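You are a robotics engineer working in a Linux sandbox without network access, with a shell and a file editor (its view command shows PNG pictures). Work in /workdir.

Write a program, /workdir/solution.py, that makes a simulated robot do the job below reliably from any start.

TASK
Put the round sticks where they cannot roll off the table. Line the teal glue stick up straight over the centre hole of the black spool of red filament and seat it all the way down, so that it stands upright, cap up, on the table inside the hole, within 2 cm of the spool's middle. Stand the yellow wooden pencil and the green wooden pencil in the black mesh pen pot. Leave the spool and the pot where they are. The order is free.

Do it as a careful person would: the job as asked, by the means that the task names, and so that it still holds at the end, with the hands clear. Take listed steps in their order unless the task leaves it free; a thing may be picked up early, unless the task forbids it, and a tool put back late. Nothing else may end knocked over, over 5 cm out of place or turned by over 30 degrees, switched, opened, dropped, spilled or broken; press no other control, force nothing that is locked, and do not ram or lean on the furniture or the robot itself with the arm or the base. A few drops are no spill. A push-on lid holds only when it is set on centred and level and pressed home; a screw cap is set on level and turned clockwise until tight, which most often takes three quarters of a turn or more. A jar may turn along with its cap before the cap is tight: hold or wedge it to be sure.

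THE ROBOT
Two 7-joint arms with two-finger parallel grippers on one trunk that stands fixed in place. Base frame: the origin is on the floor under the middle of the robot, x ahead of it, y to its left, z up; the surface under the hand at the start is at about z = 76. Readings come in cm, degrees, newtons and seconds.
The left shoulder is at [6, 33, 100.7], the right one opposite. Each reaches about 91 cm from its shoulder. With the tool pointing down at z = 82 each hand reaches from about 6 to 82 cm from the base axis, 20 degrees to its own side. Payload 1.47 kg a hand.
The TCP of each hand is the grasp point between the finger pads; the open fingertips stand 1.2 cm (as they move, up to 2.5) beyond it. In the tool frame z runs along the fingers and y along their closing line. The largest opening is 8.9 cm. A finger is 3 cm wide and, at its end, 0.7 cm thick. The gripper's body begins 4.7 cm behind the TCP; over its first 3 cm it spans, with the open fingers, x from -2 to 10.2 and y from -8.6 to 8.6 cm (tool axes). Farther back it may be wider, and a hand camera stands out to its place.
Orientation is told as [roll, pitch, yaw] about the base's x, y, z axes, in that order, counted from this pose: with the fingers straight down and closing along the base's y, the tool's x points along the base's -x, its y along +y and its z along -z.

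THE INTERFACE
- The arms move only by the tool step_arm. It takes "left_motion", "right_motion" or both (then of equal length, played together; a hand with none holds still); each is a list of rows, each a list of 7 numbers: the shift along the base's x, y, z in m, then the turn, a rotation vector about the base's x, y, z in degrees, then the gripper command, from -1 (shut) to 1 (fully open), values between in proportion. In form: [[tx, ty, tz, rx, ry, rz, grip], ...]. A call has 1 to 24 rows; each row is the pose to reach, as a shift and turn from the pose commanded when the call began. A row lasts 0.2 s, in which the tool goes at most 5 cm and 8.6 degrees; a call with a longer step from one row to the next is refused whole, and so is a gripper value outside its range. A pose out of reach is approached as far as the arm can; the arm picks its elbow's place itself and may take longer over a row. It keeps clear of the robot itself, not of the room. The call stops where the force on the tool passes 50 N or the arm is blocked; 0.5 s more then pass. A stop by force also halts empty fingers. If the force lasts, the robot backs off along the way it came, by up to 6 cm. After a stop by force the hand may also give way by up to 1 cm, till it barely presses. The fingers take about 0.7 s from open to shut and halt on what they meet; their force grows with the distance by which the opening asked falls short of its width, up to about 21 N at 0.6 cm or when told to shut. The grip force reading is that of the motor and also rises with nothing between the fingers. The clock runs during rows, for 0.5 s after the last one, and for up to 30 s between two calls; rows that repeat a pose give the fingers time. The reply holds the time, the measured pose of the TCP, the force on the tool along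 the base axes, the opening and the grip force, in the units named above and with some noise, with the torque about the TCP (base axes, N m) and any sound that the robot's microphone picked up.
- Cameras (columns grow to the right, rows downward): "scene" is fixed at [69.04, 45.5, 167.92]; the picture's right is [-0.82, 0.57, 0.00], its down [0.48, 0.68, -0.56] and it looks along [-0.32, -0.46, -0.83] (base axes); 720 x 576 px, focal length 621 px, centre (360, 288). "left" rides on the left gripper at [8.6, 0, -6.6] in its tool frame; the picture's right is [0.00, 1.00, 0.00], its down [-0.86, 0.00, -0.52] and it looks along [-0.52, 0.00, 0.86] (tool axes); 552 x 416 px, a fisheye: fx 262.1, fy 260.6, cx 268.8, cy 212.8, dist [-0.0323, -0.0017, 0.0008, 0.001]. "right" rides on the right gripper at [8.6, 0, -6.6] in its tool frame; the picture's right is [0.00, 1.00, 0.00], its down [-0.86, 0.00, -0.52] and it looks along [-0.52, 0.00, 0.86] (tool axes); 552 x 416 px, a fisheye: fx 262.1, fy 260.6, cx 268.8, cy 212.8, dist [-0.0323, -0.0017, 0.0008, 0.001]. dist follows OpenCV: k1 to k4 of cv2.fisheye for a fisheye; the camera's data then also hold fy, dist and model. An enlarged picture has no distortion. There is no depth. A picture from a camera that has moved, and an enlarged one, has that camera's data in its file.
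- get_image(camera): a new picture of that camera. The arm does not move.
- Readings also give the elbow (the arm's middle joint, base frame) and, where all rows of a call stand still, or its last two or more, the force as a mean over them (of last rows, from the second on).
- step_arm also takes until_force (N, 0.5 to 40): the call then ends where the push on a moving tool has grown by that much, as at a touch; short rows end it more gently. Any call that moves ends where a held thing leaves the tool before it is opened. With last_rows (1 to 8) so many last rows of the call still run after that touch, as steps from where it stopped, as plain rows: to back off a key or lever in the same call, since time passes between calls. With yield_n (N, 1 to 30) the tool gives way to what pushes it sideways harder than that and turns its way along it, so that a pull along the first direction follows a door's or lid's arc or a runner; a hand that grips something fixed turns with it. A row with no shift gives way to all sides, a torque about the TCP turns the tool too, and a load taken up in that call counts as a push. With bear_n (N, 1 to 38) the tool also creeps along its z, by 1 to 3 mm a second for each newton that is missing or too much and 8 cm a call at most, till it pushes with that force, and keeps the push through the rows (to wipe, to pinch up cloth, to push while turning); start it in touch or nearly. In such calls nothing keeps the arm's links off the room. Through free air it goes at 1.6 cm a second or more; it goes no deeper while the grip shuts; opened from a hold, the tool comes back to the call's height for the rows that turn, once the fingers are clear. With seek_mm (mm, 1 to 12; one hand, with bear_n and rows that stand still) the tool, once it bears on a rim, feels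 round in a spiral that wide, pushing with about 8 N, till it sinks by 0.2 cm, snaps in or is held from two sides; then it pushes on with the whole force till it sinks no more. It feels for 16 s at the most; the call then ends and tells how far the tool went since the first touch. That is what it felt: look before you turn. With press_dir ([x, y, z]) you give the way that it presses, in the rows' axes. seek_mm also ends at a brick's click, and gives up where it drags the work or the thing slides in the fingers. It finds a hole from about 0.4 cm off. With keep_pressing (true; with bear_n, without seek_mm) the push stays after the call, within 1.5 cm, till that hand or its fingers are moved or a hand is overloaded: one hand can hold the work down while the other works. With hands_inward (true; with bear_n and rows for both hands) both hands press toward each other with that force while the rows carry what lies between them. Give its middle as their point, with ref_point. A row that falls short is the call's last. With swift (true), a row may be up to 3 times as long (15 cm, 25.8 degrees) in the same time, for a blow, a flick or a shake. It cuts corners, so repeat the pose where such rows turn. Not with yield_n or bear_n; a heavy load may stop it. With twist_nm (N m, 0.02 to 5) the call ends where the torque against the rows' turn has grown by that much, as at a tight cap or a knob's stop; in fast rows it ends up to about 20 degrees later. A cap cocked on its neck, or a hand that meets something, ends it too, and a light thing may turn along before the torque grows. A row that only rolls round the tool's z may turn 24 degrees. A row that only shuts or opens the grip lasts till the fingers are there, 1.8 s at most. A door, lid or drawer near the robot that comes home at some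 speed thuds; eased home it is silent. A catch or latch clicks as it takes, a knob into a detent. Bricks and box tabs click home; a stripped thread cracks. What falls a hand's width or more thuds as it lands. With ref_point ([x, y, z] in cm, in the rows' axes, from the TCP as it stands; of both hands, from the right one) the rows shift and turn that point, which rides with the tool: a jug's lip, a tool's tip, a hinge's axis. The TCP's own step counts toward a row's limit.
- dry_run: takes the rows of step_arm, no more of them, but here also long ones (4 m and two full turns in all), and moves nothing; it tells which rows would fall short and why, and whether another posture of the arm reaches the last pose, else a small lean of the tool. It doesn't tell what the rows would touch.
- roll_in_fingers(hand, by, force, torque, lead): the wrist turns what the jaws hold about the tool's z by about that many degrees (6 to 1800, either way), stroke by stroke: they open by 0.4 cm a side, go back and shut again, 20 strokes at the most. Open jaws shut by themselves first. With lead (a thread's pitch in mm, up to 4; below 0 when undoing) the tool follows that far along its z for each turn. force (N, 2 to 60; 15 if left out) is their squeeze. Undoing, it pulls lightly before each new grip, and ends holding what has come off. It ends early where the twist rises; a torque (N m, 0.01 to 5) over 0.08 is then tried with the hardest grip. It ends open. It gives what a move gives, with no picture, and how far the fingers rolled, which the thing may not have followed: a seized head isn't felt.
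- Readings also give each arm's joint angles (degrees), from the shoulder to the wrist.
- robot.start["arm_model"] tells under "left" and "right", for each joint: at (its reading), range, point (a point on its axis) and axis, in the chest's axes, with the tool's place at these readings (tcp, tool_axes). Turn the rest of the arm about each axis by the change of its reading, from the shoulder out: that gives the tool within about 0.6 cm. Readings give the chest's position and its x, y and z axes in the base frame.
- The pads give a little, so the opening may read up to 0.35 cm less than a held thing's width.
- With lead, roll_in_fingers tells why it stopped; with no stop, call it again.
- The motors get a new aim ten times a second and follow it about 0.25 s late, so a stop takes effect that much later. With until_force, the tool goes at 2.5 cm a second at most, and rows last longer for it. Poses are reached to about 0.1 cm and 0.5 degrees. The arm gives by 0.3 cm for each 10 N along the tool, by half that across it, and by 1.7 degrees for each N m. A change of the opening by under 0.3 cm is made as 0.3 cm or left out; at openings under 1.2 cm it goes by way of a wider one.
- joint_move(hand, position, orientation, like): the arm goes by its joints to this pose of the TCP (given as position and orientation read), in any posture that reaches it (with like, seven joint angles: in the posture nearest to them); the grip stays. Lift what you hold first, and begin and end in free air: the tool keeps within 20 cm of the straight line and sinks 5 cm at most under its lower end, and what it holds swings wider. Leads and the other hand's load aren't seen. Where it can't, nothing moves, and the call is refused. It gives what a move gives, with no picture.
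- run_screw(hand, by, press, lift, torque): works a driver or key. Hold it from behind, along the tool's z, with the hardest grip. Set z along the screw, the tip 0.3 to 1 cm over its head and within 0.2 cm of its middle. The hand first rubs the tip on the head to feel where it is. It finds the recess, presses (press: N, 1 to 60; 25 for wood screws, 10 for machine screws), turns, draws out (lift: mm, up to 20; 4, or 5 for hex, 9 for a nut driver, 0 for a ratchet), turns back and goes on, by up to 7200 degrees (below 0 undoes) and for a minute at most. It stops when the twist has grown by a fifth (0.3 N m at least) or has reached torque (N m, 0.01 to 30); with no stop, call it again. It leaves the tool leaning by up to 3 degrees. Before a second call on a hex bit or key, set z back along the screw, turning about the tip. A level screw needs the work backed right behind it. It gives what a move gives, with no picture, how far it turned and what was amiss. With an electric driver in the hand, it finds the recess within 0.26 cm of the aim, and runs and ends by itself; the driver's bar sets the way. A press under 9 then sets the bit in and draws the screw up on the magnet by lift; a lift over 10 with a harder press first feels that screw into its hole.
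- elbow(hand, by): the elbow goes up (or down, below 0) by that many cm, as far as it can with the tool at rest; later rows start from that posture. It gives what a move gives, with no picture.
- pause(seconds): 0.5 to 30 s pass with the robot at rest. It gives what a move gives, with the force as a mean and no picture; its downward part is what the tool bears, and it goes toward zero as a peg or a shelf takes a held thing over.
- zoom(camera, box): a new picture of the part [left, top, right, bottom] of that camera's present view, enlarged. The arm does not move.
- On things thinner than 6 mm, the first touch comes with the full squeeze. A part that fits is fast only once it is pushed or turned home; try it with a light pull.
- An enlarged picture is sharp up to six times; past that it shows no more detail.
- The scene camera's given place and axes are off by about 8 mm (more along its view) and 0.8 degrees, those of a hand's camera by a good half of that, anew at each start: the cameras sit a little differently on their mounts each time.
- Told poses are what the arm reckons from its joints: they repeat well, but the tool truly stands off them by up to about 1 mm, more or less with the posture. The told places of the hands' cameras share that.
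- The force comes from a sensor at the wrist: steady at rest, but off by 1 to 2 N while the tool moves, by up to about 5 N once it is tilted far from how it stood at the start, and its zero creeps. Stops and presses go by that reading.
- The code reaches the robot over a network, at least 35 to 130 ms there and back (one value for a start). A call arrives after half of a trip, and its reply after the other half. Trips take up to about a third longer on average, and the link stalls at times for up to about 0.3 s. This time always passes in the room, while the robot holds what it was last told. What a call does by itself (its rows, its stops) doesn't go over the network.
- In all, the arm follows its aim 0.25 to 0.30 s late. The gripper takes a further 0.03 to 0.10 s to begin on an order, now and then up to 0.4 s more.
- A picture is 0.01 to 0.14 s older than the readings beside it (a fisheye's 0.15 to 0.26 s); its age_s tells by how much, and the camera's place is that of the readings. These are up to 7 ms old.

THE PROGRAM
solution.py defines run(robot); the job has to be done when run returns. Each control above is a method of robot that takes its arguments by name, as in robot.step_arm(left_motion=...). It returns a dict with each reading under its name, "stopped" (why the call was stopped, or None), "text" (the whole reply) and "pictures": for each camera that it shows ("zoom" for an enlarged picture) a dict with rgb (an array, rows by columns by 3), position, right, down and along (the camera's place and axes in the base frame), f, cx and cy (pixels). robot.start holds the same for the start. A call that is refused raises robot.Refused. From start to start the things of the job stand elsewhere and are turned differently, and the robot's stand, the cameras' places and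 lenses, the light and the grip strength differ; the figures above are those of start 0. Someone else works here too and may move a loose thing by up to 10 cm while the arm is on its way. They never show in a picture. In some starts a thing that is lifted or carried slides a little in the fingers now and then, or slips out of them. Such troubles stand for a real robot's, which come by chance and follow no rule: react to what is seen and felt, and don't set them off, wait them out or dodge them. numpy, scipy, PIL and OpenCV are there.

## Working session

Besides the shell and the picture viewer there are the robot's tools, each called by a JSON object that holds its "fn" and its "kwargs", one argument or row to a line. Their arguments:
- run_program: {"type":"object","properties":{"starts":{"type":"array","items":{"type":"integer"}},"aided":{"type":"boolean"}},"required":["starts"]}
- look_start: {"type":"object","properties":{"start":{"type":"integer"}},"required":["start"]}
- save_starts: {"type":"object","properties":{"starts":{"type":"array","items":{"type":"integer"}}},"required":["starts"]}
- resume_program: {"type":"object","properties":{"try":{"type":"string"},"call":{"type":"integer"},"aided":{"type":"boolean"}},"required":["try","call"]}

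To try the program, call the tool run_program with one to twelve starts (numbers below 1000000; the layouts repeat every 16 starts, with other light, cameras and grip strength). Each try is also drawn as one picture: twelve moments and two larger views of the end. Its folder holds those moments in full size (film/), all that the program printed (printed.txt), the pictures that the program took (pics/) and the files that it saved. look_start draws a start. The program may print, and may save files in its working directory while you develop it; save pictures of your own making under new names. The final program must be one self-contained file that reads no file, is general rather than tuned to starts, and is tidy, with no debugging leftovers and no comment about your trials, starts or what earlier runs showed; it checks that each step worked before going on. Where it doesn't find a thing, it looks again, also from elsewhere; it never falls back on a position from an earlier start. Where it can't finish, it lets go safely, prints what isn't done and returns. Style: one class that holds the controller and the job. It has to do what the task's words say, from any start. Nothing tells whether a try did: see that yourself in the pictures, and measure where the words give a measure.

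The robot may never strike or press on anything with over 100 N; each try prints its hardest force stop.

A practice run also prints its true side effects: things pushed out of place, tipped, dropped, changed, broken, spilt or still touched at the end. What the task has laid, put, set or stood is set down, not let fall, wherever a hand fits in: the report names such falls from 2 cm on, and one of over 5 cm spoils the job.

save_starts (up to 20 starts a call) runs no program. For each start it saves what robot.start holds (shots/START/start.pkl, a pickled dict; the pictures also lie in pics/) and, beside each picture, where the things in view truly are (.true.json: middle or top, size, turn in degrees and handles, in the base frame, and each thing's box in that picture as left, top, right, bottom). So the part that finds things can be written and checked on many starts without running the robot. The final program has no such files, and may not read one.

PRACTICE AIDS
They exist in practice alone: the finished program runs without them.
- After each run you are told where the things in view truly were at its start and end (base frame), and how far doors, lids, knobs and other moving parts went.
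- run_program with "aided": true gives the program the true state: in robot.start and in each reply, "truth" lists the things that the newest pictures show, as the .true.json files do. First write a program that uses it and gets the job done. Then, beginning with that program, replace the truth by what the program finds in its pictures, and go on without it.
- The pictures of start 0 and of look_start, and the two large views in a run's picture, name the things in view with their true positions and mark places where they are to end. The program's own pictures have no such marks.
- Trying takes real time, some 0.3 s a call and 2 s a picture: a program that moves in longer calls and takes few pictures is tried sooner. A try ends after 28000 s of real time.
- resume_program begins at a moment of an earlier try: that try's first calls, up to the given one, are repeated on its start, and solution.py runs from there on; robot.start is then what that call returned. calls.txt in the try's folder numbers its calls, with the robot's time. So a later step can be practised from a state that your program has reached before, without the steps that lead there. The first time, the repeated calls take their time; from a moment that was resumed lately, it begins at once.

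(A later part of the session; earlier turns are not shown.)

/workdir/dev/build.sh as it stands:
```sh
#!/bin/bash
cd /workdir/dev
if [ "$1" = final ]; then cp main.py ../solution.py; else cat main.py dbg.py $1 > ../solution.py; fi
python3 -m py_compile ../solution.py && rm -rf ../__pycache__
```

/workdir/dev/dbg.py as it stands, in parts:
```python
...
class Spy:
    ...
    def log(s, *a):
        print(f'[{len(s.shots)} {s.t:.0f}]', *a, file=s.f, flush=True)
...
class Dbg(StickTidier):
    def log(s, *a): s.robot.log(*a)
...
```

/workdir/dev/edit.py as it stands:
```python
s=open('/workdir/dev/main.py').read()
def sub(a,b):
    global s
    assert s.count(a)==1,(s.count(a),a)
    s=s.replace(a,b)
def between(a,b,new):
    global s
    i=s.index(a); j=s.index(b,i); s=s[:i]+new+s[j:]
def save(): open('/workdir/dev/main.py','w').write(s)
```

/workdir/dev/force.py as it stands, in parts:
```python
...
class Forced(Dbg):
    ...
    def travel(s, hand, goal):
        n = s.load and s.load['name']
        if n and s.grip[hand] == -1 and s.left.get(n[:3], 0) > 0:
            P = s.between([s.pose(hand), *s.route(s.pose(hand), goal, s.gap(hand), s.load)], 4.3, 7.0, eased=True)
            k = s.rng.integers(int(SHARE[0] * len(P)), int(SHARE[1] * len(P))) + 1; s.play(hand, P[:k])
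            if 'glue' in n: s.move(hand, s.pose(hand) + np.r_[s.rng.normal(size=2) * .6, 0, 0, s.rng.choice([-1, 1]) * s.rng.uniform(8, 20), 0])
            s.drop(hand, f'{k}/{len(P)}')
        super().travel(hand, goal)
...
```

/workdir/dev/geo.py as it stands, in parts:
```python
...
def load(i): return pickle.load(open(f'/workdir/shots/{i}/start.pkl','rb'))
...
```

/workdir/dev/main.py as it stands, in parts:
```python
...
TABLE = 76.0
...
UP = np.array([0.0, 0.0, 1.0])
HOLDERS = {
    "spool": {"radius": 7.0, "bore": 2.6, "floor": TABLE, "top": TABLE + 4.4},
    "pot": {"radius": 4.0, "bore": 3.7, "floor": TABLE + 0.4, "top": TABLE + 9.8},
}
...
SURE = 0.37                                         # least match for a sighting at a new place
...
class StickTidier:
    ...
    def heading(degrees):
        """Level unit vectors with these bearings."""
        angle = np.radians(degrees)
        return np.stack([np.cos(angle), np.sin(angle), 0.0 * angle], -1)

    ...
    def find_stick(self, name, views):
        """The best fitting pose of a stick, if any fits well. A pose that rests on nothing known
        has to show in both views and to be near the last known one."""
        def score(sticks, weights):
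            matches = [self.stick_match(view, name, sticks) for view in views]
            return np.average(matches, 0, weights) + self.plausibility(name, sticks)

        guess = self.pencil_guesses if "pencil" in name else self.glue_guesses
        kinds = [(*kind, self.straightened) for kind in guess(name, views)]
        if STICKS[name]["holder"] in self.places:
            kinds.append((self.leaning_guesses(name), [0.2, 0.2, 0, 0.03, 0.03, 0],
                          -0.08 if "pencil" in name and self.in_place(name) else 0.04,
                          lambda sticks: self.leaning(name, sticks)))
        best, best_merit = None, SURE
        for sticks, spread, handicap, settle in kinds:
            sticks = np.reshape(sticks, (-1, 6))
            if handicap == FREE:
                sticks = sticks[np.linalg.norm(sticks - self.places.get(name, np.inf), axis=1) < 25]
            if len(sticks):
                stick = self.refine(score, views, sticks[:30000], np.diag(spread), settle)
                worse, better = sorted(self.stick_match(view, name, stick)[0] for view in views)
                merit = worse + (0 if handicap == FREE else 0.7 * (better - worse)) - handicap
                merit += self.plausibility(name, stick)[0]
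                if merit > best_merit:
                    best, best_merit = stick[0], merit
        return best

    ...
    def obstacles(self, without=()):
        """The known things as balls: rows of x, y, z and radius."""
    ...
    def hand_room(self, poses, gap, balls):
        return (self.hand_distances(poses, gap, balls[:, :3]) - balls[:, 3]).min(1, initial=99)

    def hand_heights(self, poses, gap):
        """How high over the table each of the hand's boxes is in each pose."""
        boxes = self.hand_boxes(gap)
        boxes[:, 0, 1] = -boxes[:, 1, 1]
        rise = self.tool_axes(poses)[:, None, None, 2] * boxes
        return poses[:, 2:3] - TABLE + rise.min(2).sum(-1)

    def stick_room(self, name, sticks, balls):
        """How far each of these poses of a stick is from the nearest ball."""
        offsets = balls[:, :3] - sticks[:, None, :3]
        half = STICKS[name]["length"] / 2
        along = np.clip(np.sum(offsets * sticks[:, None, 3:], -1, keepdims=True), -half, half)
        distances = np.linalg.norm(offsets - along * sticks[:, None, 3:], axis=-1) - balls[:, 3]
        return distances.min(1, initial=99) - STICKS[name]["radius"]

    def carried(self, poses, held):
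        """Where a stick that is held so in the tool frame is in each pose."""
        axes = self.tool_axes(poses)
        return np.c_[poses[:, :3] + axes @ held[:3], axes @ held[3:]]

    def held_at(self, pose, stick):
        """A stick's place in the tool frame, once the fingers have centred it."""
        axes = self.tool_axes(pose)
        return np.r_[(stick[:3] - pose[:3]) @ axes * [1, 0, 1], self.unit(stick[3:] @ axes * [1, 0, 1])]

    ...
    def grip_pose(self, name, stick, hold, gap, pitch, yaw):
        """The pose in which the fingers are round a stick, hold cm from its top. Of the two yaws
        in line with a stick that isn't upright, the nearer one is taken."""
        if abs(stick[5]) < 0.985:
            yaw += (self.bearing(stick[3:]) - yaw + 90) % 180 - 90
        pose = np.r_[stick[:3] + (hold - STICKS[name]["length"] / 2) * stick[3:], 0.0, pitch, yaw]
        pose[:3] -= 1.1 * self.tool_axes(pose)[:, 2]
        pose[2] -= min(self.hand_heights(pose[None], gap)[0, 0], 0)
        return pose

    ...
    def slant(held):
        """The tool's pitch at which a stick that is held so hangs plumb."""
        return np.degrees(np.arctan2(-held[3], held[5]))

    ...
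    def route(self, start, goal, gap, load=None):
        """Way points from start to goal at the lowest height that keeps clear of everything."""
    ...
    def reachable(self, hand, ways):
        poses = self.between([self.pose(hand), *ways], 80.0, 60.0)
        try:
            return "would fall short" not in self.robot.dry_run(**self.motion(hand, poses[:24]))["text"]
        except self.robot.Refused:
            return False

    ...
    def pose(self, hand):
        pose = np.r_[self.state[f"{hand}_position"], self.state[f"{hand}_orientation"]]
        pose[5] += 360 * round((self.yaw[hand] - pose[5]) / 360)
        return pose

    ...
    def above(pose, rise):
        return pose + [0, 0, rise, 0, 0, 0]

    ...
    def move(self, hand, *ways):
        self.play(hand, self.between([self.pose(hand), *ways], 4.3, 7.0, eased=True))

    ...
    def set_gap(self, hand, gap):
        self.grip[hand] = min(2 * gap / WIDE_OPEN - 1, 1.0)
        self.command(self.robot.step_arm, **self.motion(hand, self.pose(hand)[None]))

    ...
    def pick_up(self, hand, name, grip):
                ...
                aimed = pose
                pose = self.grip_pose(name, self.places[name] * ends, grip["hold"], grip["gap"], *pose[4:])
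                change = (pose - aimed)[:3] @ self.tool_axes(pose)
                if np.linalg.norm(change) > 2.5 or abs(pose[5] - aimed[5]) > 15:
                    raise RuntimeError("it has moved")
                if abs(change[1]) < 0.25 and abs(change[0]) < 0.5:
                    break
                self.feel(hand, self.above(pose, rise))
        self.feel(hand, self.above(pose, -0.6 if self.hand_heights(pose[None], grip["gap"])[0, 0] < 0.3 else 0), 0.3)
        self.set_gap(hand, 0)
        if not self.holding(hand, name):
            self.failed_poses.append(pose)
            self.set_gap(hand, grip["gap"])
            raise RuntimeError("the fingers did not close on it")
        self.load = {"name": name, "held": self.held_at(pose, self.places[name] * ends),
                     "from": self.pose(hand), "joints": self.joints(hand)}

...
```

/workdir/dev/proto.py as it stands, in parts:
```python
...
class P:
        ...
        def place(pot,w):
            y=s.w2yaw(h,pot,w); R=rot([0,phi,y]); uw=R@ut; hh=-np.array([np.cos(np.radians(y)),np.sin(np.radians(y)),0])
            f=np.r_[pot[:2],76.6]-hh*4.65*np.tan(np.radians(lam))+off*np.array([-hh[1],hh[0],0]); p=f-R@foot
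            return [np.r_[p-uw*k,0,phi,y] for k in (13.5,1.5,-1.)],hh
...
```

```bash
cd /workdir/dev; python3 summ.py 018 | grep -v "SHORT\|joint_move" | cut -c1-170; grep -v " dry " ../runs/018_start2/log.txt | sed -n 12,40p | sed 's/| yel.*//' | cut -c1-220
```

```text
== 018_start0
    [16 60] TEST drop glue stick 9/9 [ 55.5   7.4  90.9   0.3 -15.4  33.1]
    [16 72] TROUBLE glue stick forced slip
    [34 143] GRIP yellow pencil left [43.8 29.3 78.5  0.   0.  -4.2] hold 3.8 gap 3.0 cost 3.6
    [42 166] STOP stopped in row 12 (left hand): the held thing left the tool; the commanded pose is now the measured one
    [42 173] TROUBLE yellow pencil stopped in row 12 (left hand): the held thing left the tool; the commanded pose is now the measured one
    [44 177] yel[50. 23. 76.4 0. ] r48 .85/.46 e[a0.52 l0.10 z-0.02 y-0.4] MOVED17.3
    [60 251] END [np.True_, np.True_, np.True_] 38.140291702
== 018_start1
    [8 32] GRIP glue stick left [36.  42.4 83.9  0.   0.  77.4] hold 2.9 gap 6.0 cost 3.2
    [16 54]  held [0.   4.15] slant -0.0 was [0.   3.05] -0.0 z91 e[-0.07 -0.22  0.  ] dz9.7/9.7 SLID
    [16 57] STOP stopped in row 8 (left hand): the held thing left the tool; the commanded pose is now the measured one
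    [16 65] TROUBLE glue stick stopped in row 8 (left hand): the held thing left the tool; the commanded pose is now the measured one
    [18 65] glu[42.2 35.6 80.9 -1. ] r40 .91/.82 e[-0.15 -0.13 0.05] dz9.7/9.7 MOVED11.2
    [26 89] TEST drop glue stick 12/12 [62.8 15.  90.8  0.2 15.3 62.1]
    [26 100] TROUBLE glue stick forced slip
    [28 100] glu[61.9 16.5 80.7 -0.8] r52 .92/.86 e[-0.18 0.06 0.07] dz9.3/9.8 MOVED11.5
    [28 100] LOOK [61.92 16.46 80.67]
    [30 109] GRIP glue stick left [ 61.7  18.   84.3   0.    0.  283.5] hold 2.0 gap 6.0 cost 4.6
    [38 134] glu[61.8 17.5 80.3 -0.9] r14 .78/.81 e[-0.29 1.11 -0.3 ] dz9.8/9.8 MOVED1.8
    [40 137] glu[62.3 17.4 80.4 -0.9] r14 .87/.88 e[0.23 1.03 -0.17] dz9.6/9.8
    [42 138] glu[62.1 17.5 80.8 -0.8] r14 .88/.74 e[0.01 1.08 0.22] dz9.4/9.8
    [84 311] END [np.True_, np.True_, np.True_] 46.953961435
== 018_start14
    [8 32] GRIP glue stick left [ 51.5  26.6  83.8   0.   20.  111.6] hold 2.9 gap 6.0 cost 7.7
    [16 57]  seat (array([ 73.6,  12.8,  84.1,   0. ,  20. , 163.4]), 5.3)
    [16 63] TEST drop glue stick 14/14 [ 72.9  12.2  91.   -0.2  38.7 163. ]
    [16 79] TROUBLE glue stick forced slip
    [18 79] glu[72.9 11.9 80.7 -0.8] r64 .87/.92 e[-0.45 -0.13 0.11] dz9.4/9.4 MOVED11.3
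    [18 79] LOOK [72.95 11.87 80.71]
    [20 88]   dry left hand would fall short: row 2, 3 (row 2: the arm is stretched; short by 0.6 cm and 1.0 degrees; another posture of the arm reaches the last pose)
    [20 88]   dry left hand would fall short: row 5, 6 (row 5: the arm is stretched; short by 0.7 cm and 3.0 degrees; another posture of the arm reaches the last pose)
    [20 88]   dry left hand would fall short: row 6, 7 (row 6: the arm is stretched; short by 0.8 cm and 22.0 degrees; another posture of the arm reaches the last pose)
    [20 88]   dry left hand would fall short: row 6, 7 (row 6: the arm is stretched; short by 0.6 cm and 17.0 degrees; another posture of the arm reaches the last pose)
    [20 88]   dry left hand would fall short: row 6, 7 (row 6: the arm is stretched; short by 0.5 cm and 19.0 degrees; another posture of the arm reaches the last pose)
    [20 88]   dry left hand would fall short: row 6, 7 (row 6: the arm is stretched; short by 0.6 cm and 11.0 degrees; another posture of the arm reaches the last pose)
    [20 88]   dry left hand would fall short: row 6, 7 (row 6: the arm is stretched; short by 0.6 cm and 23.0 degrees; another posture of the arm reaches the last pose)
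    [20 88]   dry left hand would fall short: row 6, 7 (row 6: the arm is stretched; short by 0.5 cm and 8.0 degrees; another posture of the arm reaches the last pose)
    [20 88]   dry left hand would fall short: row 6, 7 (row 6: the arm is stretched; short by 0.6 cm and 31.0 degrees; another posture of the arm reaches the last pose)
    [20 88]   dry left hand would fall short: row 6, 7 (row 6: the arm is stretched; short by 1.4 cm and 16.0 degrees; another posture of the arm reaches the last pose)
    [20 88]   dry left hand would fall short: row 2, 3, 4 (row 2: joint 1 at its end (1 is at the shoulder); short by 4.5 cm and 5.0 degrees; no clear posture reaches the
    [20 88]   dry left hand would fall short: row 9, 10 (row 9: the arm is stretched; short by 0.6 cm and 13.0 degrees; another posture of the arm reaches the last pose)
    [20 88]   dry left hand would fall short: row 9, 10 (row 9: the arm is stretched; short by 0.7 cm and 17.0 degrees; another posture of the arm reaches the last pose)
    [20 88]   dry left hand would fall short: row 11, 12 (row 11: the arm is stretched; short by 0.9 cm and 46.0 degrees; another posture of the arm reaches the last pose
    [20 88]   dry left hand would fall short: row 11 (row 11: the arm is stretched; short by 0.9 cm and 50.0 degrees; another posture of the arm reaches the last pose)
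    [20 88]   dry left hand would fall short: row 9, 10 (row 9: the arm is stretched; short by 0.5 cm and 6.0 degrees; another posture of the arm reaches the last pose)
    [20 88]   dry left hand would fall short: row 11, 12 (row 11: the arm is stretched; short by 0.9 cm and 44.0 degrees; another posture of the arm reaches the last pose
    [20 88]   dry left hand would fall short: row 9, 10 (row 9: the arm is stretched; short by 1.3 cm and 21.0 degrees; another posture of the arm reaches the last pose)
    [20 88]   dry left hand would fall short: row 10, 11, 12 (row 10: the arm is stretched; short by 0.6 cm and 19.0 degrees; another posture of the arm reaches the last 
    [20 88] GRIP glue stick left [ 71.6   9.9  83.7   0.   45.  230.4] hold 2.0 gap 6.0 cost 16.2
    [28 115]  seat (array([ 74. ,  13.2,  84.8,   0. ,  13.9, 163.8]), 5.3)
    [68 277] END [np.True_, np.True_, np.True_] 38.452284636
== 018_start2
    [16 60] TEST drop glue stick 8/8 [ 53.9  34.9  90.8  -0.2 -16.4  82.2]
    [16 72] TROUBLE glue stick forced slip
    [18 72] glu[53.5 32.4 82. 0.1] r45 .83/.95 e[-0.19 -0.39 0.35] dz3.8/3.1 MOVED15.4
    [18 72] LOOK [53.51 32.41 82.05]
    [20 76] TROUBLE glue stick no hand has room and reach to take it and put it in
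    [22 82] LOOK [53.33 32.24 82.39]
    [24 90] GRIP glue stick left [ 55.3  30.7  83.1   0.  -20.  139.9] hold 2.9 gap 6.0 cost 9.4
    [32 120] TROUBLE glue stick it is no longer in sight
    [34 120] glu[53.5 32.4 82.1 0.1] r45 .82/.96 e[-0.23 -0.41 0.39] dz3.8/3.1 MOVED1.9
    [34 120] LOOK [53.47 32.39 82.09]
    [36 124] glu[53.5 32. 82.2 0.1] r31 .83/.87 e[-0.25 -0.81 0.49] dz3.2/3.1
    [68 262] GRIP glue stick left [ 55.4  31.   82.9   0.  -20.  139.7] hold 2.9 gap 6.0 cost 9.7
    [70 272] pot[44.4 14.4] r30 .39/.26 e[-0.56 -0.61]
    [74 290] TROUBLE glue stick it is no longer in sight
    [76 290] LOOK [54.36 32.7  81.24]
    [78 299] GRIP glue stick left [ 55.6  30.8  82.6   0.  -20.  130.5] hold 2.9 gap 4.0 cost 10.7
    [84 326] TROUBLE glue stick it is no longer in sight
    [86 326] glu[54.5 32.3 81.5 -0.1] r46 .76/.70 e[0.77 -0.47 -0.16] dz3.4/3.1
    [86 326] LOOK [54.47 32.33 81.54]
    [88 330] glu[53.7 32.3 81.6 0. ] r31 .86/.67 e[-0.02 -0.46 -0.13] dz2.5/3.1 MOVED1.9
    [88 335] GRIP glue stick left [ 56.2  30.4  82.6   0.  -20.  142.2] hold 2.0 gap 6.0 cost 9.6
    [90 344] pot[44.3 14.5] r31 .41/.25 e[-0.66 -0.54]
    [94 366] TROUBLE glue stick it is no longer in sight
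    [96 366] LOOK [54.03 32.35 82.  ]
    [98 375] GRIP glue stick left [ 55.8  30.8  82.9   0.  -20.  137.9] hold 2.9 gap 6.0 cost 9.9
    [104 403] TROUBLE glue stick it is no longer in sight
    [106 403] glu[54.5 32.5 81.2 -0.2] r46 .73/.73 e[0.83 -0.27 -0.51] dz4.3/3.1 MOVED1.8
    [106 403] LOOK [54.53 32.53 81.19]
    [108 414] END [False, np.True_, np.True_] 60.184626263
== 018_start5
    [8 34] GRIP glue stick left [44.6  2.4 84.8  0.   0.  -8.4] hold 2.0 gap 6.0 cost 2.3
    [16 59] TEST drop glue stick 6/6 [ 54.9   6.4  91.7  -0.2 -11.6  10.1]
    [16 69] TROUBLE glue stick forced slip
    [18 69] glu[53.2 5.6 80.7 -0.8] r53 .38/.91 e[-0.11 0.14 0.06] dz9.3/9.8 MOVED11.8
    [18 69] LOOK [53.19  5.64 80.66]
    [20 79] GRIP glue stick left [51.5  5.2 84.2  0.   0.  12.3] hold 2.0 gap 6.0 cost 4.4
    [30 104] TROUBLE glue stick it has moved
    [32 104] LOOK [52.94  5.48 80.65]
    [34 113] GRIP glue stick left [51.3  5.8 84.1  0.   0.  -1.6] hold 2.0 gap 6.0 cost 4.8
    [76 244] GRIP yellow pencil left [36.4  2.4 78.5  0.   0.  86.6] hold 3.8 gap 3.0 cost 3.1
    [92 308] END [np.True_, np.True_, np.True_] 50.895989721
glu-far:n24 m0.26 x0.90; glu-near:n67 m0.27 x1.15; glu-unseen:10; gre-unseen:6; pen-far:n80 m0.10 x0.25; pen-near:n44 m0.04 x0.15; penIN-near:n30 m0.23 x0.68; pot-far:n50
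[16 60] TEST drop glue stick 8/8 [ 53.9  34.9  90.8  -0.2 -16.4  82.2]
[16 64]  shut 0.0
[16 72] TROUBLE glue stick forced slip
[18 72]   obs spo[53.1 34.9] r50 .55/.18 e[-0.18 0.01] | pot[44.7 15. ] r49 .69/.19 e[-0.25 -0.01] | glu[53.5 32.4 82. 0.1] r45 .83/.95 e[-0.19 -0.39 0.35] dz3.8/3.1 MOVED15.4 
[18 72] LOOK [53.51 32.41 82.05]
[20 76]   obs spo[53.2 34.9] r37 .47/.18 e[-0.09 0. ] | pot[44.9 14.9] r32 .74/.24 e[-0.14 -0.13] | glu[53.3 32.2 82.4 0.2] r31 .89/.96 e[-0.37 -0.56 0.69] dz4.6/3.1 
[20 76] TROUBLE glue stick no hand has room and reach to take it and put it in
[22 82]   obs spo= .54/.18 | pot= .55/.21 | glu= .82/.96 
[22 82] LOOK [53.33 32.24 82.39]
[24 86]   obs spo[53.2 34.9] r37 .48/.17 e[-0.08 -0.01] | pot[44.9 14.8] r33 .73/.25 e[-0.15 -0.17] | glu[53.5 32.2 82.3 0.1] r31 .88/.86 e[-0.18 -0.62 0.57] dz3.2/3.1 
[24 90] GRIP glue stick left [ 55.3  30.7  83.1   0.  -20.  139.9] hold 2.9 gap 6.0 cost 9.4
[26 99]   obs spo[53.3 34.7] r27 .61/.16 e[0.04 -0.16] | pot[44.4 14.7] r30 .39/.24 e[-0.62 -0.27] | glu[53.7 32.6 81.8 0.1] r21 .98/.89 e[0.03 -0.18 0.14] dz3.3/3.1 
[28 101]   obs spo[53.4 34.7] r26 .62/.16 e[0.08 -0.16] | pot[44.3 14.7] r30 .32/.23 e[-0.65 -0.33] | glu[53.8 32.5 81.8 0. ] r20 .95/.86 e[0.07 -0.26 0.14] dz2.6/3.1 
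[30 106]   obs glu[53.9 32.5 81.6 -0.1] r16 .98/.78 e[0.22 -0.3 -0.11] dz3.3/3.1
[32 109]   obs glu UNSEEN
[32 120] TROUBLE glue stick it is no longer in sight
[34 120]   obs spo= .45/.16 | pot= .00/.21 | glu[53.5 32.4 82.1 0.1] r45 .82/.96 e[-0.23 -0.41 0.39] dz3.8/3.1 MOVED1.9 
[34 120] LOOK [53.47 32.39 82.09]
[36 124]   obs spo= .43/.16 | pot[44.9 14.8] r32 .73/.25 e[-0.14 -0.18] | glu[53.5 32. 82.2 0.1] r31 .83/.87 e[-0.25 -0.81 0.49] dz3.2/3.1 
[36 129] GRIP yellow pencil right [  47.2    0.    78.5    0.     0.  -172.3] hold 3.8 gap 3.0 cost 1.1
[38 139]   obs spo= .51/.00 | pot[45.1 14.9] r27 .17/.65 e[0.14 -0.14] | glu UNSEEN 
[40 144]   obs yel[42.5 -0.6 76.4 0. ] r19 .86/.93 e[a-0.60 l0.11 z-0.02 y0.2]
[42 146]   obs yel[42.3 -0.6 76.4 0. ] r17 .63/.92 e[a-0.81 l0.06 z-0.02 y0.1]
[42 149]  touch z78.49 goal 77.87 F [-0.3, -0.6, 0.6] J [15, 28, 25, 114, -18, 41, 44]
[42 150]  shut 0.75
[44 152]   obs spo= .51/0.00 | pot UNSEEN | glu UNSEEN | gre UNSEEN
[44 152]  held [-4.8   2.09] slant 90.0 was [-4.8   2.09] 90.0 z85 e[a0.77 l0.01 z-0.02 y0.3] 
[44 152]  seat (array([  45.3,   15. ,   89.9,    0. ,   75. , -129.3]), 0.9)
[46 159]   obs spo= .51/.22 | pot= .12/.12 | glu[53.2 32.5 82.8 0.1] r35 .71/.34 e[-0.5 -0.26 1.06] dz3.3/3.1 | gre UNSEEN
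```

```bash
cd /workdir/dev; grep -v " dry " ../runs/018_start14/log.txt | sed -n 3,36p | sed 's/| yel.*//; s/spo.*| glu/glu/' | cut -c1-200; awk '($2>76 && $2<82)' ../runs/018_start14/calls.txt | tr '\n' ';'
```

```text
[8 32]   obs glu[51.6 26.2 80.9 -1. ] r47 .79/.93 e[-0.2 -0.05 0.05] dz9.7/9.7 
[8 32] GRIP glue stick left [ 51.5  26.6  83.8   0.   20.  111.6] hold 2.9 gap 6.0 cost 7.7
[10 45]   obs glu[51.8 26.2 80.9 -1. ] r26 .94/.77 e[-0.03 -0.09 0.05] dz9.7/9.7 
[12 49]   obs glu[51.7 26.2 80.9 -1. ] r20 .94/.80 e[-0.06 -0.09 0.05] dz9.7/9.7
[14 52]   obs glu[51.8 26.3 80.9 -1. ] r16 .92/.81 e[-0.04 -0.05 0.05] dz9.7/9.7
[14 56]  shut 2.48
[16 57]   obs spo[74. 12.7] r33 .51/.38 e[-0.01 -0.29] | pot[55.1 -8.7] r56 .00/.71 e[-0.34 -0.03] 
[16 57]  held [-0.77  3.21] slant 20.0 was [-0.67  2.93] 20.0 z91 e[-0.06 -0.02 -0.25] dz9.7/9.7 
[16 57]  seat (array([ 73.6,  12.8,  84.1,   0. ,  20. , 163.4]), 5.3)
[16 63] TEST drop glue stick 14/14 [ 72.9  12.2  91.   -0.2  38.7 163. ]
[16 66]  shut 0.0
[16 79] TROUBLE glue stick forced slip
[18 79]   obs glu[72.9 11.9 80.7 -0.8] r64 .87/.92 e[-0.45 -0.13 0.11] dz9.4/9.4 MOVED11.3 
[18 79] LOOK [72.95 11.87 80.71]
[20 83]   obs glu[73.2 11.7 80.7 -0.8] r37 .86/.88 e[-0.21 -0.25 0.05] dz9.3/9.4 
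[20 88] GRIP glue stick left [ 71.6   9.9  83.7   0.   45.  230.4] hold 2.0 gap 6.0 cost 16.2
[22 103]   obs glu[73.2 11.8 80.7 -0.8] r27 .00/.90 e[-0.18 -0.16 0.14] dz9.5/9.4 
[24 108]   obs glu[73.3 11.8 80.8 -0.9] r21 .00/.87 e[-0.14 -0.23 0.17] dz9.5/9.4
[26 110]   obs glu[73.3 11.9 80.8 -0.9] r17 .00/.46 e[-0.14 -0.13 0.18] dz9.6/9.4
[26 114]  shut 2.44
[28 115]   obs spo[74.2 13.1] r27 .56/.46 e[0.11 -0.06] | pot= .00/.63 
[28 115]  held [-0.68  3.87] slant 13.9 was [-0.68  3.87] 13.9 z91 e[-0.12 -0.2   0.25] dz9.6/9.3 
[28 115]  seat (array([ 74. ,  13.2,  84.8,   0. ,  13.9, 163.8]), 5.3)
[30 121]   obs spo[74.2 13. ] r26 .50/.38 e[0.13 -0.15] | pot[55.3 -8.8] r41 .58/.49 e[-0.11 -0.11] 
[30 121]  held [-0.71  3.96] slant 13.9 was [-0.68  3.87] 13.9 z92 e[ 0.02 -0.13  0.18] dz9.7/10.0 
[30 127]  touch z85.13 goal 82.97 F [0.2, 0.1, 1.2] J [12, 44, 6, 77, -5, 45, 3]
[32 127]   obs spo[74.3 13. ] r20 .68/.36 e[0.2 -0.2]
[34 132]   obs glu[74.5 13. 80.9 -1. ] r30 .82/.84 e[-0.15 -0.08 0.05] dz9.7/9.7 IN 
[36 143]   obs glu= .75/.86 
[36 147] GRIP yellow pencil left [48.3  1.8 78.5  0.   0.  47.3] hold 3.8 gap 3.0 cost 1.1
[38 152]   obs glu= .00/.83 
[40 157]   obs yel[51.9 5.4 76.4 0. ] r21 .93/.36 e[a-0.54 l-0.09 z-0.02 y0.4]
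[42 160]   obs yel[51.9 5.5 76.4 0. ] r19 .90/.51 e[a-0.43 l-0.06 z-0.02 y0.2]
[42 162]  touch z78.52 goal 77.87 F [0.1, 0.0, 0.5] J [30, 26, 6, 115, -4, 40, -94]
53 78.7 s step_arm;54 78.8 s get_image;55 78.9 s get_image;
```

```bash
cd /workdir/dev; python3 - <<'E'
from edit import *
sub('''        best, best_merit = None, SURE
''','''        if self.ranges.get(name, np.inf) < np.inf:
            kinds.append(([self.places[name]], [0.25, 0.25, 0, 0.03, 0.03, 0], 0.06, self.straightened))
        best, best_merit = None, SURE
''')
sub('''        """The best fitting pose of a stick, if any fits well. A pose that rests on nothing known
        has to show in both views and to be near the last known one."""''','''        """The best fitting pose of a stick, if any fits well: on the table, in its holder, as it was last
        seen, or anyhow. The last kind has to show in both views and to be near the last known place."""''')
sub('''    def stick_room(self, name, sticks, balls):''','''    def tip_height(self, pose, gap):
        """How high the fingertips are over the table, or over the spool when they are above it."""
        spool, height = HOLDERS["spool"], self.hand_heights(pose[None], gap)[0, 0]
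        off_centre = np.linalg.norm((pose[:3] - self.places.get("spool", np.inf))[:2])
        if off_centre < spool["radius"] + 2 and pose[2] > spool["top"] + 0.5:
            return height - (spool["top"] + 0.05 - TABLE)
        return height

    def stick_room(self, name, sticks, balls):''')
sub("pose[2] -= min(self.hand_heights(pose[None], gap)[0, 0], 0)","pose[2] -= min(self.tip_height(pose, gap), 0)")
sub('''-0.6 if self.hand_heights(pose[None], grip["gap"])[0, 0] < 0.3 else 0), 0.3)''','''-0.6 if self.tip_height(pose, grip["gap"]) < 0.3 else 0), 0.3)''')
sub('''"held": self.held_at(pose, self.places[name] * ends),''','''"held": self.held_at(self.pose(hand), self.places[name] * ends),''')
save()
E
cat > force2.py <<'E'


# ---------------- forced drops on or against the holders
class Forced(Dbg):
    def __init__(s, robot):
        super().__init__(robot); s.rng = np.random.default_rng(); s.left = dict(FORCE)
    def put_in(s, hand, name):
        if s.left.get(name[:3]):
            where, lo, hi, z = s.left.pop(name[:3])
            s.move(hand, s.above(s.pose(hand), 7)); p = s.pose(hand)
            for _ in range(20):
                g = p.copy(); g[4] = s.slant(s.load['held']) - 90 + s.rng.uniform(0, 10); g[5] += s.rng.uniform(-30, 30)
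                g[:3] += s.places[where] + s.heading(s.rng.uniform(0, 360)) * s.rng.uniform(lo, hi) + z * UP - s.carried(g[None], s.load['held'])[0, :3]
                if s.hand_room(g[None], 1, s.obstacles([name]))[0] > .5 and s.stick_room(name, s.carried(g[None], s.load['held']), s.obstacles([name]))[0] > .3 and s.reachable(hand, s.route(p, g, 1, s.load)):
                    s.travel(hand, g); s.log('TEST drop', name, np.round(g, 1))
                    s.set_gap(hand, 4); s.move(hand, s.above(s.pose(hand), 4)); s.set_gap(hand, 0)
                    raise RuntimeError('forced slip')
        super().put_in(hand, name)
Dbg = Forced
E
cat > /tmp/cfg.py <<'E'
FORCE = {'glu': ('spool', 2, 6, 6.5), 'yel': ('spool', 3, 8, 6), 'gre': ('pot', 4, 7, 11.5)}
E
./build.sh "force2.py /tmp/cfg.py"
```

```text
(no output)
```

{"fn": "run_program", "kwargs": {
  "starts": [2,3,9,12,10],
  "aided": true
}}

```text
start 2: the program ran to its end; ended at 467 s after 299 calls; force stops 1, the hardest at 57 N; side effects: none; picture: runs/019_start2/film.png
truly, at the start (base frame, cm): glue stick middle [57.5, 51.2, 80.8], turned -62.0 degrees; table near end top [55.0, 3.0, 76.0], turned -90.0 degrees; pencil middle [43.1, -0.6, 76.4], turned -173.0 degrees; pen pot middle [45.0, 15.0, 80.9], turned -45.0 degrees; pencil middle [54.2, -35.4, 76.4], turned -70.0 degrees; filament spool middle [53.3, 34.9, 78.2], turned -90.0 degrees; parts scale tare button middle [64.4, 33.5, 77.9], slid to -0.0 (shut 0.0, open 0.2)
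truly, at the end (base frame, cm): glue stick middle [53.2, 34.9, 80.8], turned -59.0 degrees; table near end top [55.0, 3.0, 76.0], turned -90.0 degrees; pencil middle [46.3, 16.0, 83.5], turned -129.0 degrees; pen pot middle [45.0, 15.0, 80.9], turned -45.0 degrees; pencil middle [43.7, 11.5, 86.1], turned -87.0 degrees; filament spool middle [53.3, 34.9, 78.2], turned -90.0 degrees
truly, parts that move: parts scale tare button slides from 0 (shut) to 2 (open) mm: -0 at the start, -0 to -0 on the way, -0 at the end; servo tester knob turns from -80 (shut) to 80 (open) degrees: -0 at the start, -0 to -0 on the way, -0 at the end; front left charger contact slides from 0 (shut) to 3 (open) mm: -0 at the start, -0 to -0 on the way, -0 at the end; rear left charger contact slides from 0 (shut) to 3 (open) mm: -0 at the start, -0 to -0 on the way, -0 at the end; servo tester switch turns from -12 (shut) to 12 (open) degrees: -12 at the start, -12 to -12 on the way, -12 at the end; servo horn turns from -88 (shut) to 88 (open) degrees: -0 at the start, -0 to -0 on the way, -0 at the end; front right charger contact slides from 0 (shut) to 3 (open) mm: -0 at the start, -0 to -0 on the way, -0 at the end; rear right charger contact slides from 0 (shut) to 3 (open) mm: -0 at the start, -0 to -0 on the way, -0 at the end
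The glue stick: stopped in row 11 (left hand): the force on the tool passed its limit at 57 N (the readings are from after the stop); the commanded pose is now the measured one
The green pencil: forced slip
The green pencil: it has moved
The green pencil: it is no longer in sight
The green pencil: it has moved
The green pencil: the fingers did not close on it
The green pencil: the fingers did not close on it
Not done: the green pencil does not stand in the pot.

start 3: the program ran to its end; ended at 308 s after 202 calls; force stops 0; side effects: none; picture: runs/019_start3/film.png
truly, at the start (base frame, cm): glue stick middle [47.7, 34.9, 80.8], turned -105.0 degrees; table near end top [50.0, 8.0, 76.0], turned -90.0 degrees; pencil middle [42.3, 17.4, 76.4], turned -164.0 degrees; pen pot middle [47.5, -21.0, 80.9], turned 6.0 degrees; pencil middle [37.2, -0.9, 76.4], turned 32.0 degrees; parts scale tare button middle [59.4, 38.5, 77.9], slid to -0.0 (shut 0.0, open 0.2); filament spool middle [58.9, 12.4, 78.2], turned -90.0 degrees; sanding block middle [64.0, -17.0, 77.5], turned -90.0 degrees; printed bearing block middle [65.0, -1.0, 77.1], turned -90.0 degrees
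truly, at the end (base frame, cm): glue stick middle [59.0, 12.4, 80.8], turned -109.0 degrees; table near end top [50.0, 8.0, 76.0], turned -90.0 degrees; pencil middle [58.6, 15.1, 80.8], turned -152.0 degrees; pen pot middle [47.5, -21.0, 80.9], turned 6.0 degrees; pencil middle [48.7, -21.9, 83.5], turned 131.0 degrees; parts scale tare button middle [59.4, 38.5, 77.9], slid to -0.0 (shut 0.0, open 0.2); filament spool middle [58.9, 12.4, 78.2], turned -90.0 degrees
truly, parts that move: parts scale tare button slides from 0 (shut) to 2 (open) mm: -0 at the start, -0 to -0 on the way, -0 at the end; printer switch turns from -12 (shut) to 12 (open) degrees: -12 at the start, -12 to -12 on the way, -12 at the end; front left charger contact slides from 0 (shut) to 3 (open) mm: -0 at the start, -0 to -0 on the way, -0 at the end; rear left charger contact slides from 0 (shut) to 3 (open) mm: -0 at the start, -0 to -0 on the way, -0 at the end; bed carriage slides from 0 (shut) to 130 (open) mm: 0 at the start, 0 to 0 on the way, 0 at the end; printer stop key slides from 0 (shut) to 2 (open) mm: -0 at the start, -0 to -0 on the way, -0 at the end; print head slides from -60 (shut) to 60 (open) mm: 0 at the start, 0 to 0 on the way, 0 at the end; print key slides from 0 (shut) to 2 (open) mm: -0 at the start, -0 to -0 on the way, -0 at the end
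The green pencil: forced slip
The yellow pencil: forced slip
Not done: the yellow pencil does not stand in the pot.

start 9: the program ran to its end; ended at 330 s after 216 calls; force stops 0; side effects: none; picture: runs/019_start9/film.png
truly, at the start (base frame, cm): glue stick middle [39.6, 35.4, 80.8], turned -14.0 degrees; table near end top [50.0, -2.0, 76.0], turned -90.0 degrees; pencil middle [41.1, 22.3, 76.4], turned 50.0 degrees; pen pot middle [49.7, -9.0, 80.9], turned 151.0 degrees; pencil middle [45.8, -45.2, 76.4], turned 75.0 degrees; filament spool middle [59.8, 5.1, 78.2], turned -90.0 degrees; printed bearing block middle [65.0, -11.0, 77.1], turned -90.0 degrees; sanding block middle [64.0, -27.0, 77.5], turned -90.0 degrees
truly, at the end (base frame, cm): glue stick middle [59.8, 5.2, 80.8], turned -6.0 degrees; table near end top [50.0, -2.0, 76.0], turned -90.0 degrees; pencil middle [50.8, -10.2, 83.6], turned -43.0 degrees; pen pot middle [49.7, -9.0, 80.9], turned 151.0 degrees; pencil middle [50.7, -9.6, 84.0], turned -58.0 degrees; parts scale tare button middle [59.4, 28.5, 77.9], slid to -0.0 (shut 0.0, open 0.2)
truly, parts that move: parts scale tare button slides from 0 (shut) to 2 (open) mm: -0 at the start, -0 to -0 on the way, -0 at the end; printer switch turns from -12 (shut) to 12 (open) degrees: -12 at the start, -12 to -12 on the way, -12 at the end; bed carriage slides from 0 (shut) to 130 (open) mm: 0 at the start, 0 to 0 on the way, 0 at the end; print key slides from 0 (shut) to 2 (open) mm: -0 at the start, -0 to -0 on the way, -0 at the end; printer stop key slides from 0 (shut) to 2 (open) mm: -0 at the start, -0 to -0 on the way, -0 at the end; front right charger contact slides from 0 (shut)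 to 3 (open) mm: -0 at the start, -0 to -0 on the way, -0 at the end; print head slides from -60 (shut) to 60 (open) mm: 0 at the start, 0 to 0 on the way, 0 at the end; printer gantry slides from 0 (shut) to 135 (open) mm: 0 at the start, 0 to 0 on the way, 0 at the end
The yellow pencil: forced slip
The green pencil: forced slip

start 12: the program ran to its end; ended at 352 s after 237 calls; force stops 1, the hardest at 64 N; side effects: none; picture: runs/019_start12/film.png
truly, at the start (base frame, cm): glue stick middle [48.5, 48.1, 80.8], turned -127.0 degrees; table near end top [50.0, 3.0, 76.0], turned -90.0 degrees; pencil middle [34.8, 11.8, 76.4], turned -79.0 degrees; pen pot middle [48.6, -29.0, 80.9], turned 94.0 degrees; pencil middle [48.1, -42.4, 76.4], turned -175.0 degrees; filament spool middle [46.2, 10.8, 78.2], turned -90.0 degrees; parts scale tare button middle [59.4, 33.5, 77.9], slid to -0.0 (shut 0.0, open 0.2)
truly, at the end (base frame, cm): glue stick middle [46.2, 10.8, 80.8], turned -135.0 degrees; table near end top [50.0, 3.0, 76.0], turned -90.0 degrees; pencil middle [49.5, -30.7, 83.7], turned -29.0 degrees; pen pot middle [48.6, -29.0, 80.9], turned 94.0 degrees; pencil middle [49.5, -27.7, 83.6], turned 62.0 degrees; filament spool middle [46.2, 10.8, 78.2], turned -90.0 degrees; parts scale tare button middle [59.4, 33.5, 77.9], slid to -0.0 (shut 0.0, open 0.2)
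truly, parts that move: parts scale tare button slides from 0 (shut) to 2 (open) mm: -0 at the start, -0 to -0 on the way, -0 at the end; front left charger contact slides from 0 (shut) to 3 (open) mm: -0 at the start, -0 to -0 on the way, -0 at the end; servo tester knob turns from -80 (shut) to 80 (open) degrees: -0 at the start, -0 to -0 on the way, -0 at the end; servo tester switch turns from -12 (shut) to 12 (open) degrees: -12 at the start, -12 to -12 on the way, -12 at the end; servo horn turns from -88 (shut) to 88 (open) degrees: -0 at the start, -0 to -0 on the way, -0 at the end; front right charger contact slides from 0 (shut) to 3 (open) mm: -0 at the start, -0 to -0 on the way, -0 at the end; rear left charger contact slides from 0 (shut) to 3 (open) mm: -0 at the start, -0 to -0 on the way, -0 at the end; print key slides from 0 (shut) to 2 (open) mm: -0 at the start, -0 to -0 on the way, -0 at the end
The glue stick: stopped in row 10 (left hand): the force on the tool passed its limit at 64 N (the readings are from after the stop); the commanded pose is now the measured one
The green pencil: forced slip
The yellow pencil: forced slip

start 10: the program ran to its end; ended at 393 s after 250 calls; force stops 0; side effects: none; picture: runs/019_start10/film.png
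truly, at the start (base frame, cm): glue stick middle [49.1, 35.4, 80.8], turned -47.0 degrees; table near end top [55.0, -2.0, 76.0], turned -90.0 degrees; pencil middle [42.3, 8.3, 76.4], turned 71.0 degrees; pen pot middle [68.3, 1.8, 80.9], turned 43.0 degrees; pencil middle [55.0, -36.9, 76.4], turned -132.0 degrees; filament spool middle [54.2, 12.5, 78.2], turned -90.0 degrees; parts scale tare button middle [64.4, 28.5, 77.9], slid to -0.0 (shut 0.0, open 0.2)
truly, at the end (base frame, cm): glue stick middle [54.1, 12.3, 80.8], turned 10.0 degrees; table near end top [55.0, -2.0, 76.0], turned -90.0 degrees; pencil middle [69.8, 1.0, 83.5], turned 171.0 degrees; pen pot middle [68.3, 1.8, 80.9], turned 43.0 degrees; pencil middle [69.9, 2.5, 83.6], turned 2.0 degrees; filament spool middle [54.2, 12.5, 78.2], turned -90.0 degrees
truly, parts that move: parts scale tare button slides from 0 (shut) to 2 (open) mm: -0 at the start, -0 to -0 on the way, -0 at the end; front right charger contact slides from 0 (shut) to 3 (open) mm: -0 at the start, -0 to -0 on the way, -0 at the end; front left charger contact slides from 0 (shut) to 3 (open) mm: -0 at the start, -0 to -0 on the way, -0 at the end; printer switch turns from -12 (shut) to 12 (open) degrees: -12 at the start, -12 to -12 on the way, -12 at the end; print key slides from 0 (shut) to 2 (open) mm: -0 at the start, -0 to -0 on the way, -0 at the end; bed carriage slides from 0 (shut) to 130 (open) mm: 0 at the start, 0 to 0 on the way, 0 at the end; rear right charger contact slides from 0 (shut) to 3 (open) mm: -0 at the start, -0 to -0 on the way, -0 at the end; printer stop key slides from 0 (shut) to 2 (open) mm: -0 at the start, -0 to -0 on the way, -0 at the end
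The glue stick: stopped in row 10 (left hand): the held thing left the tool; the commanded pose is now the measured one
The yellow pencil: it has moved
The yellow pencil: forced slip
The green pencil: forced slip
```

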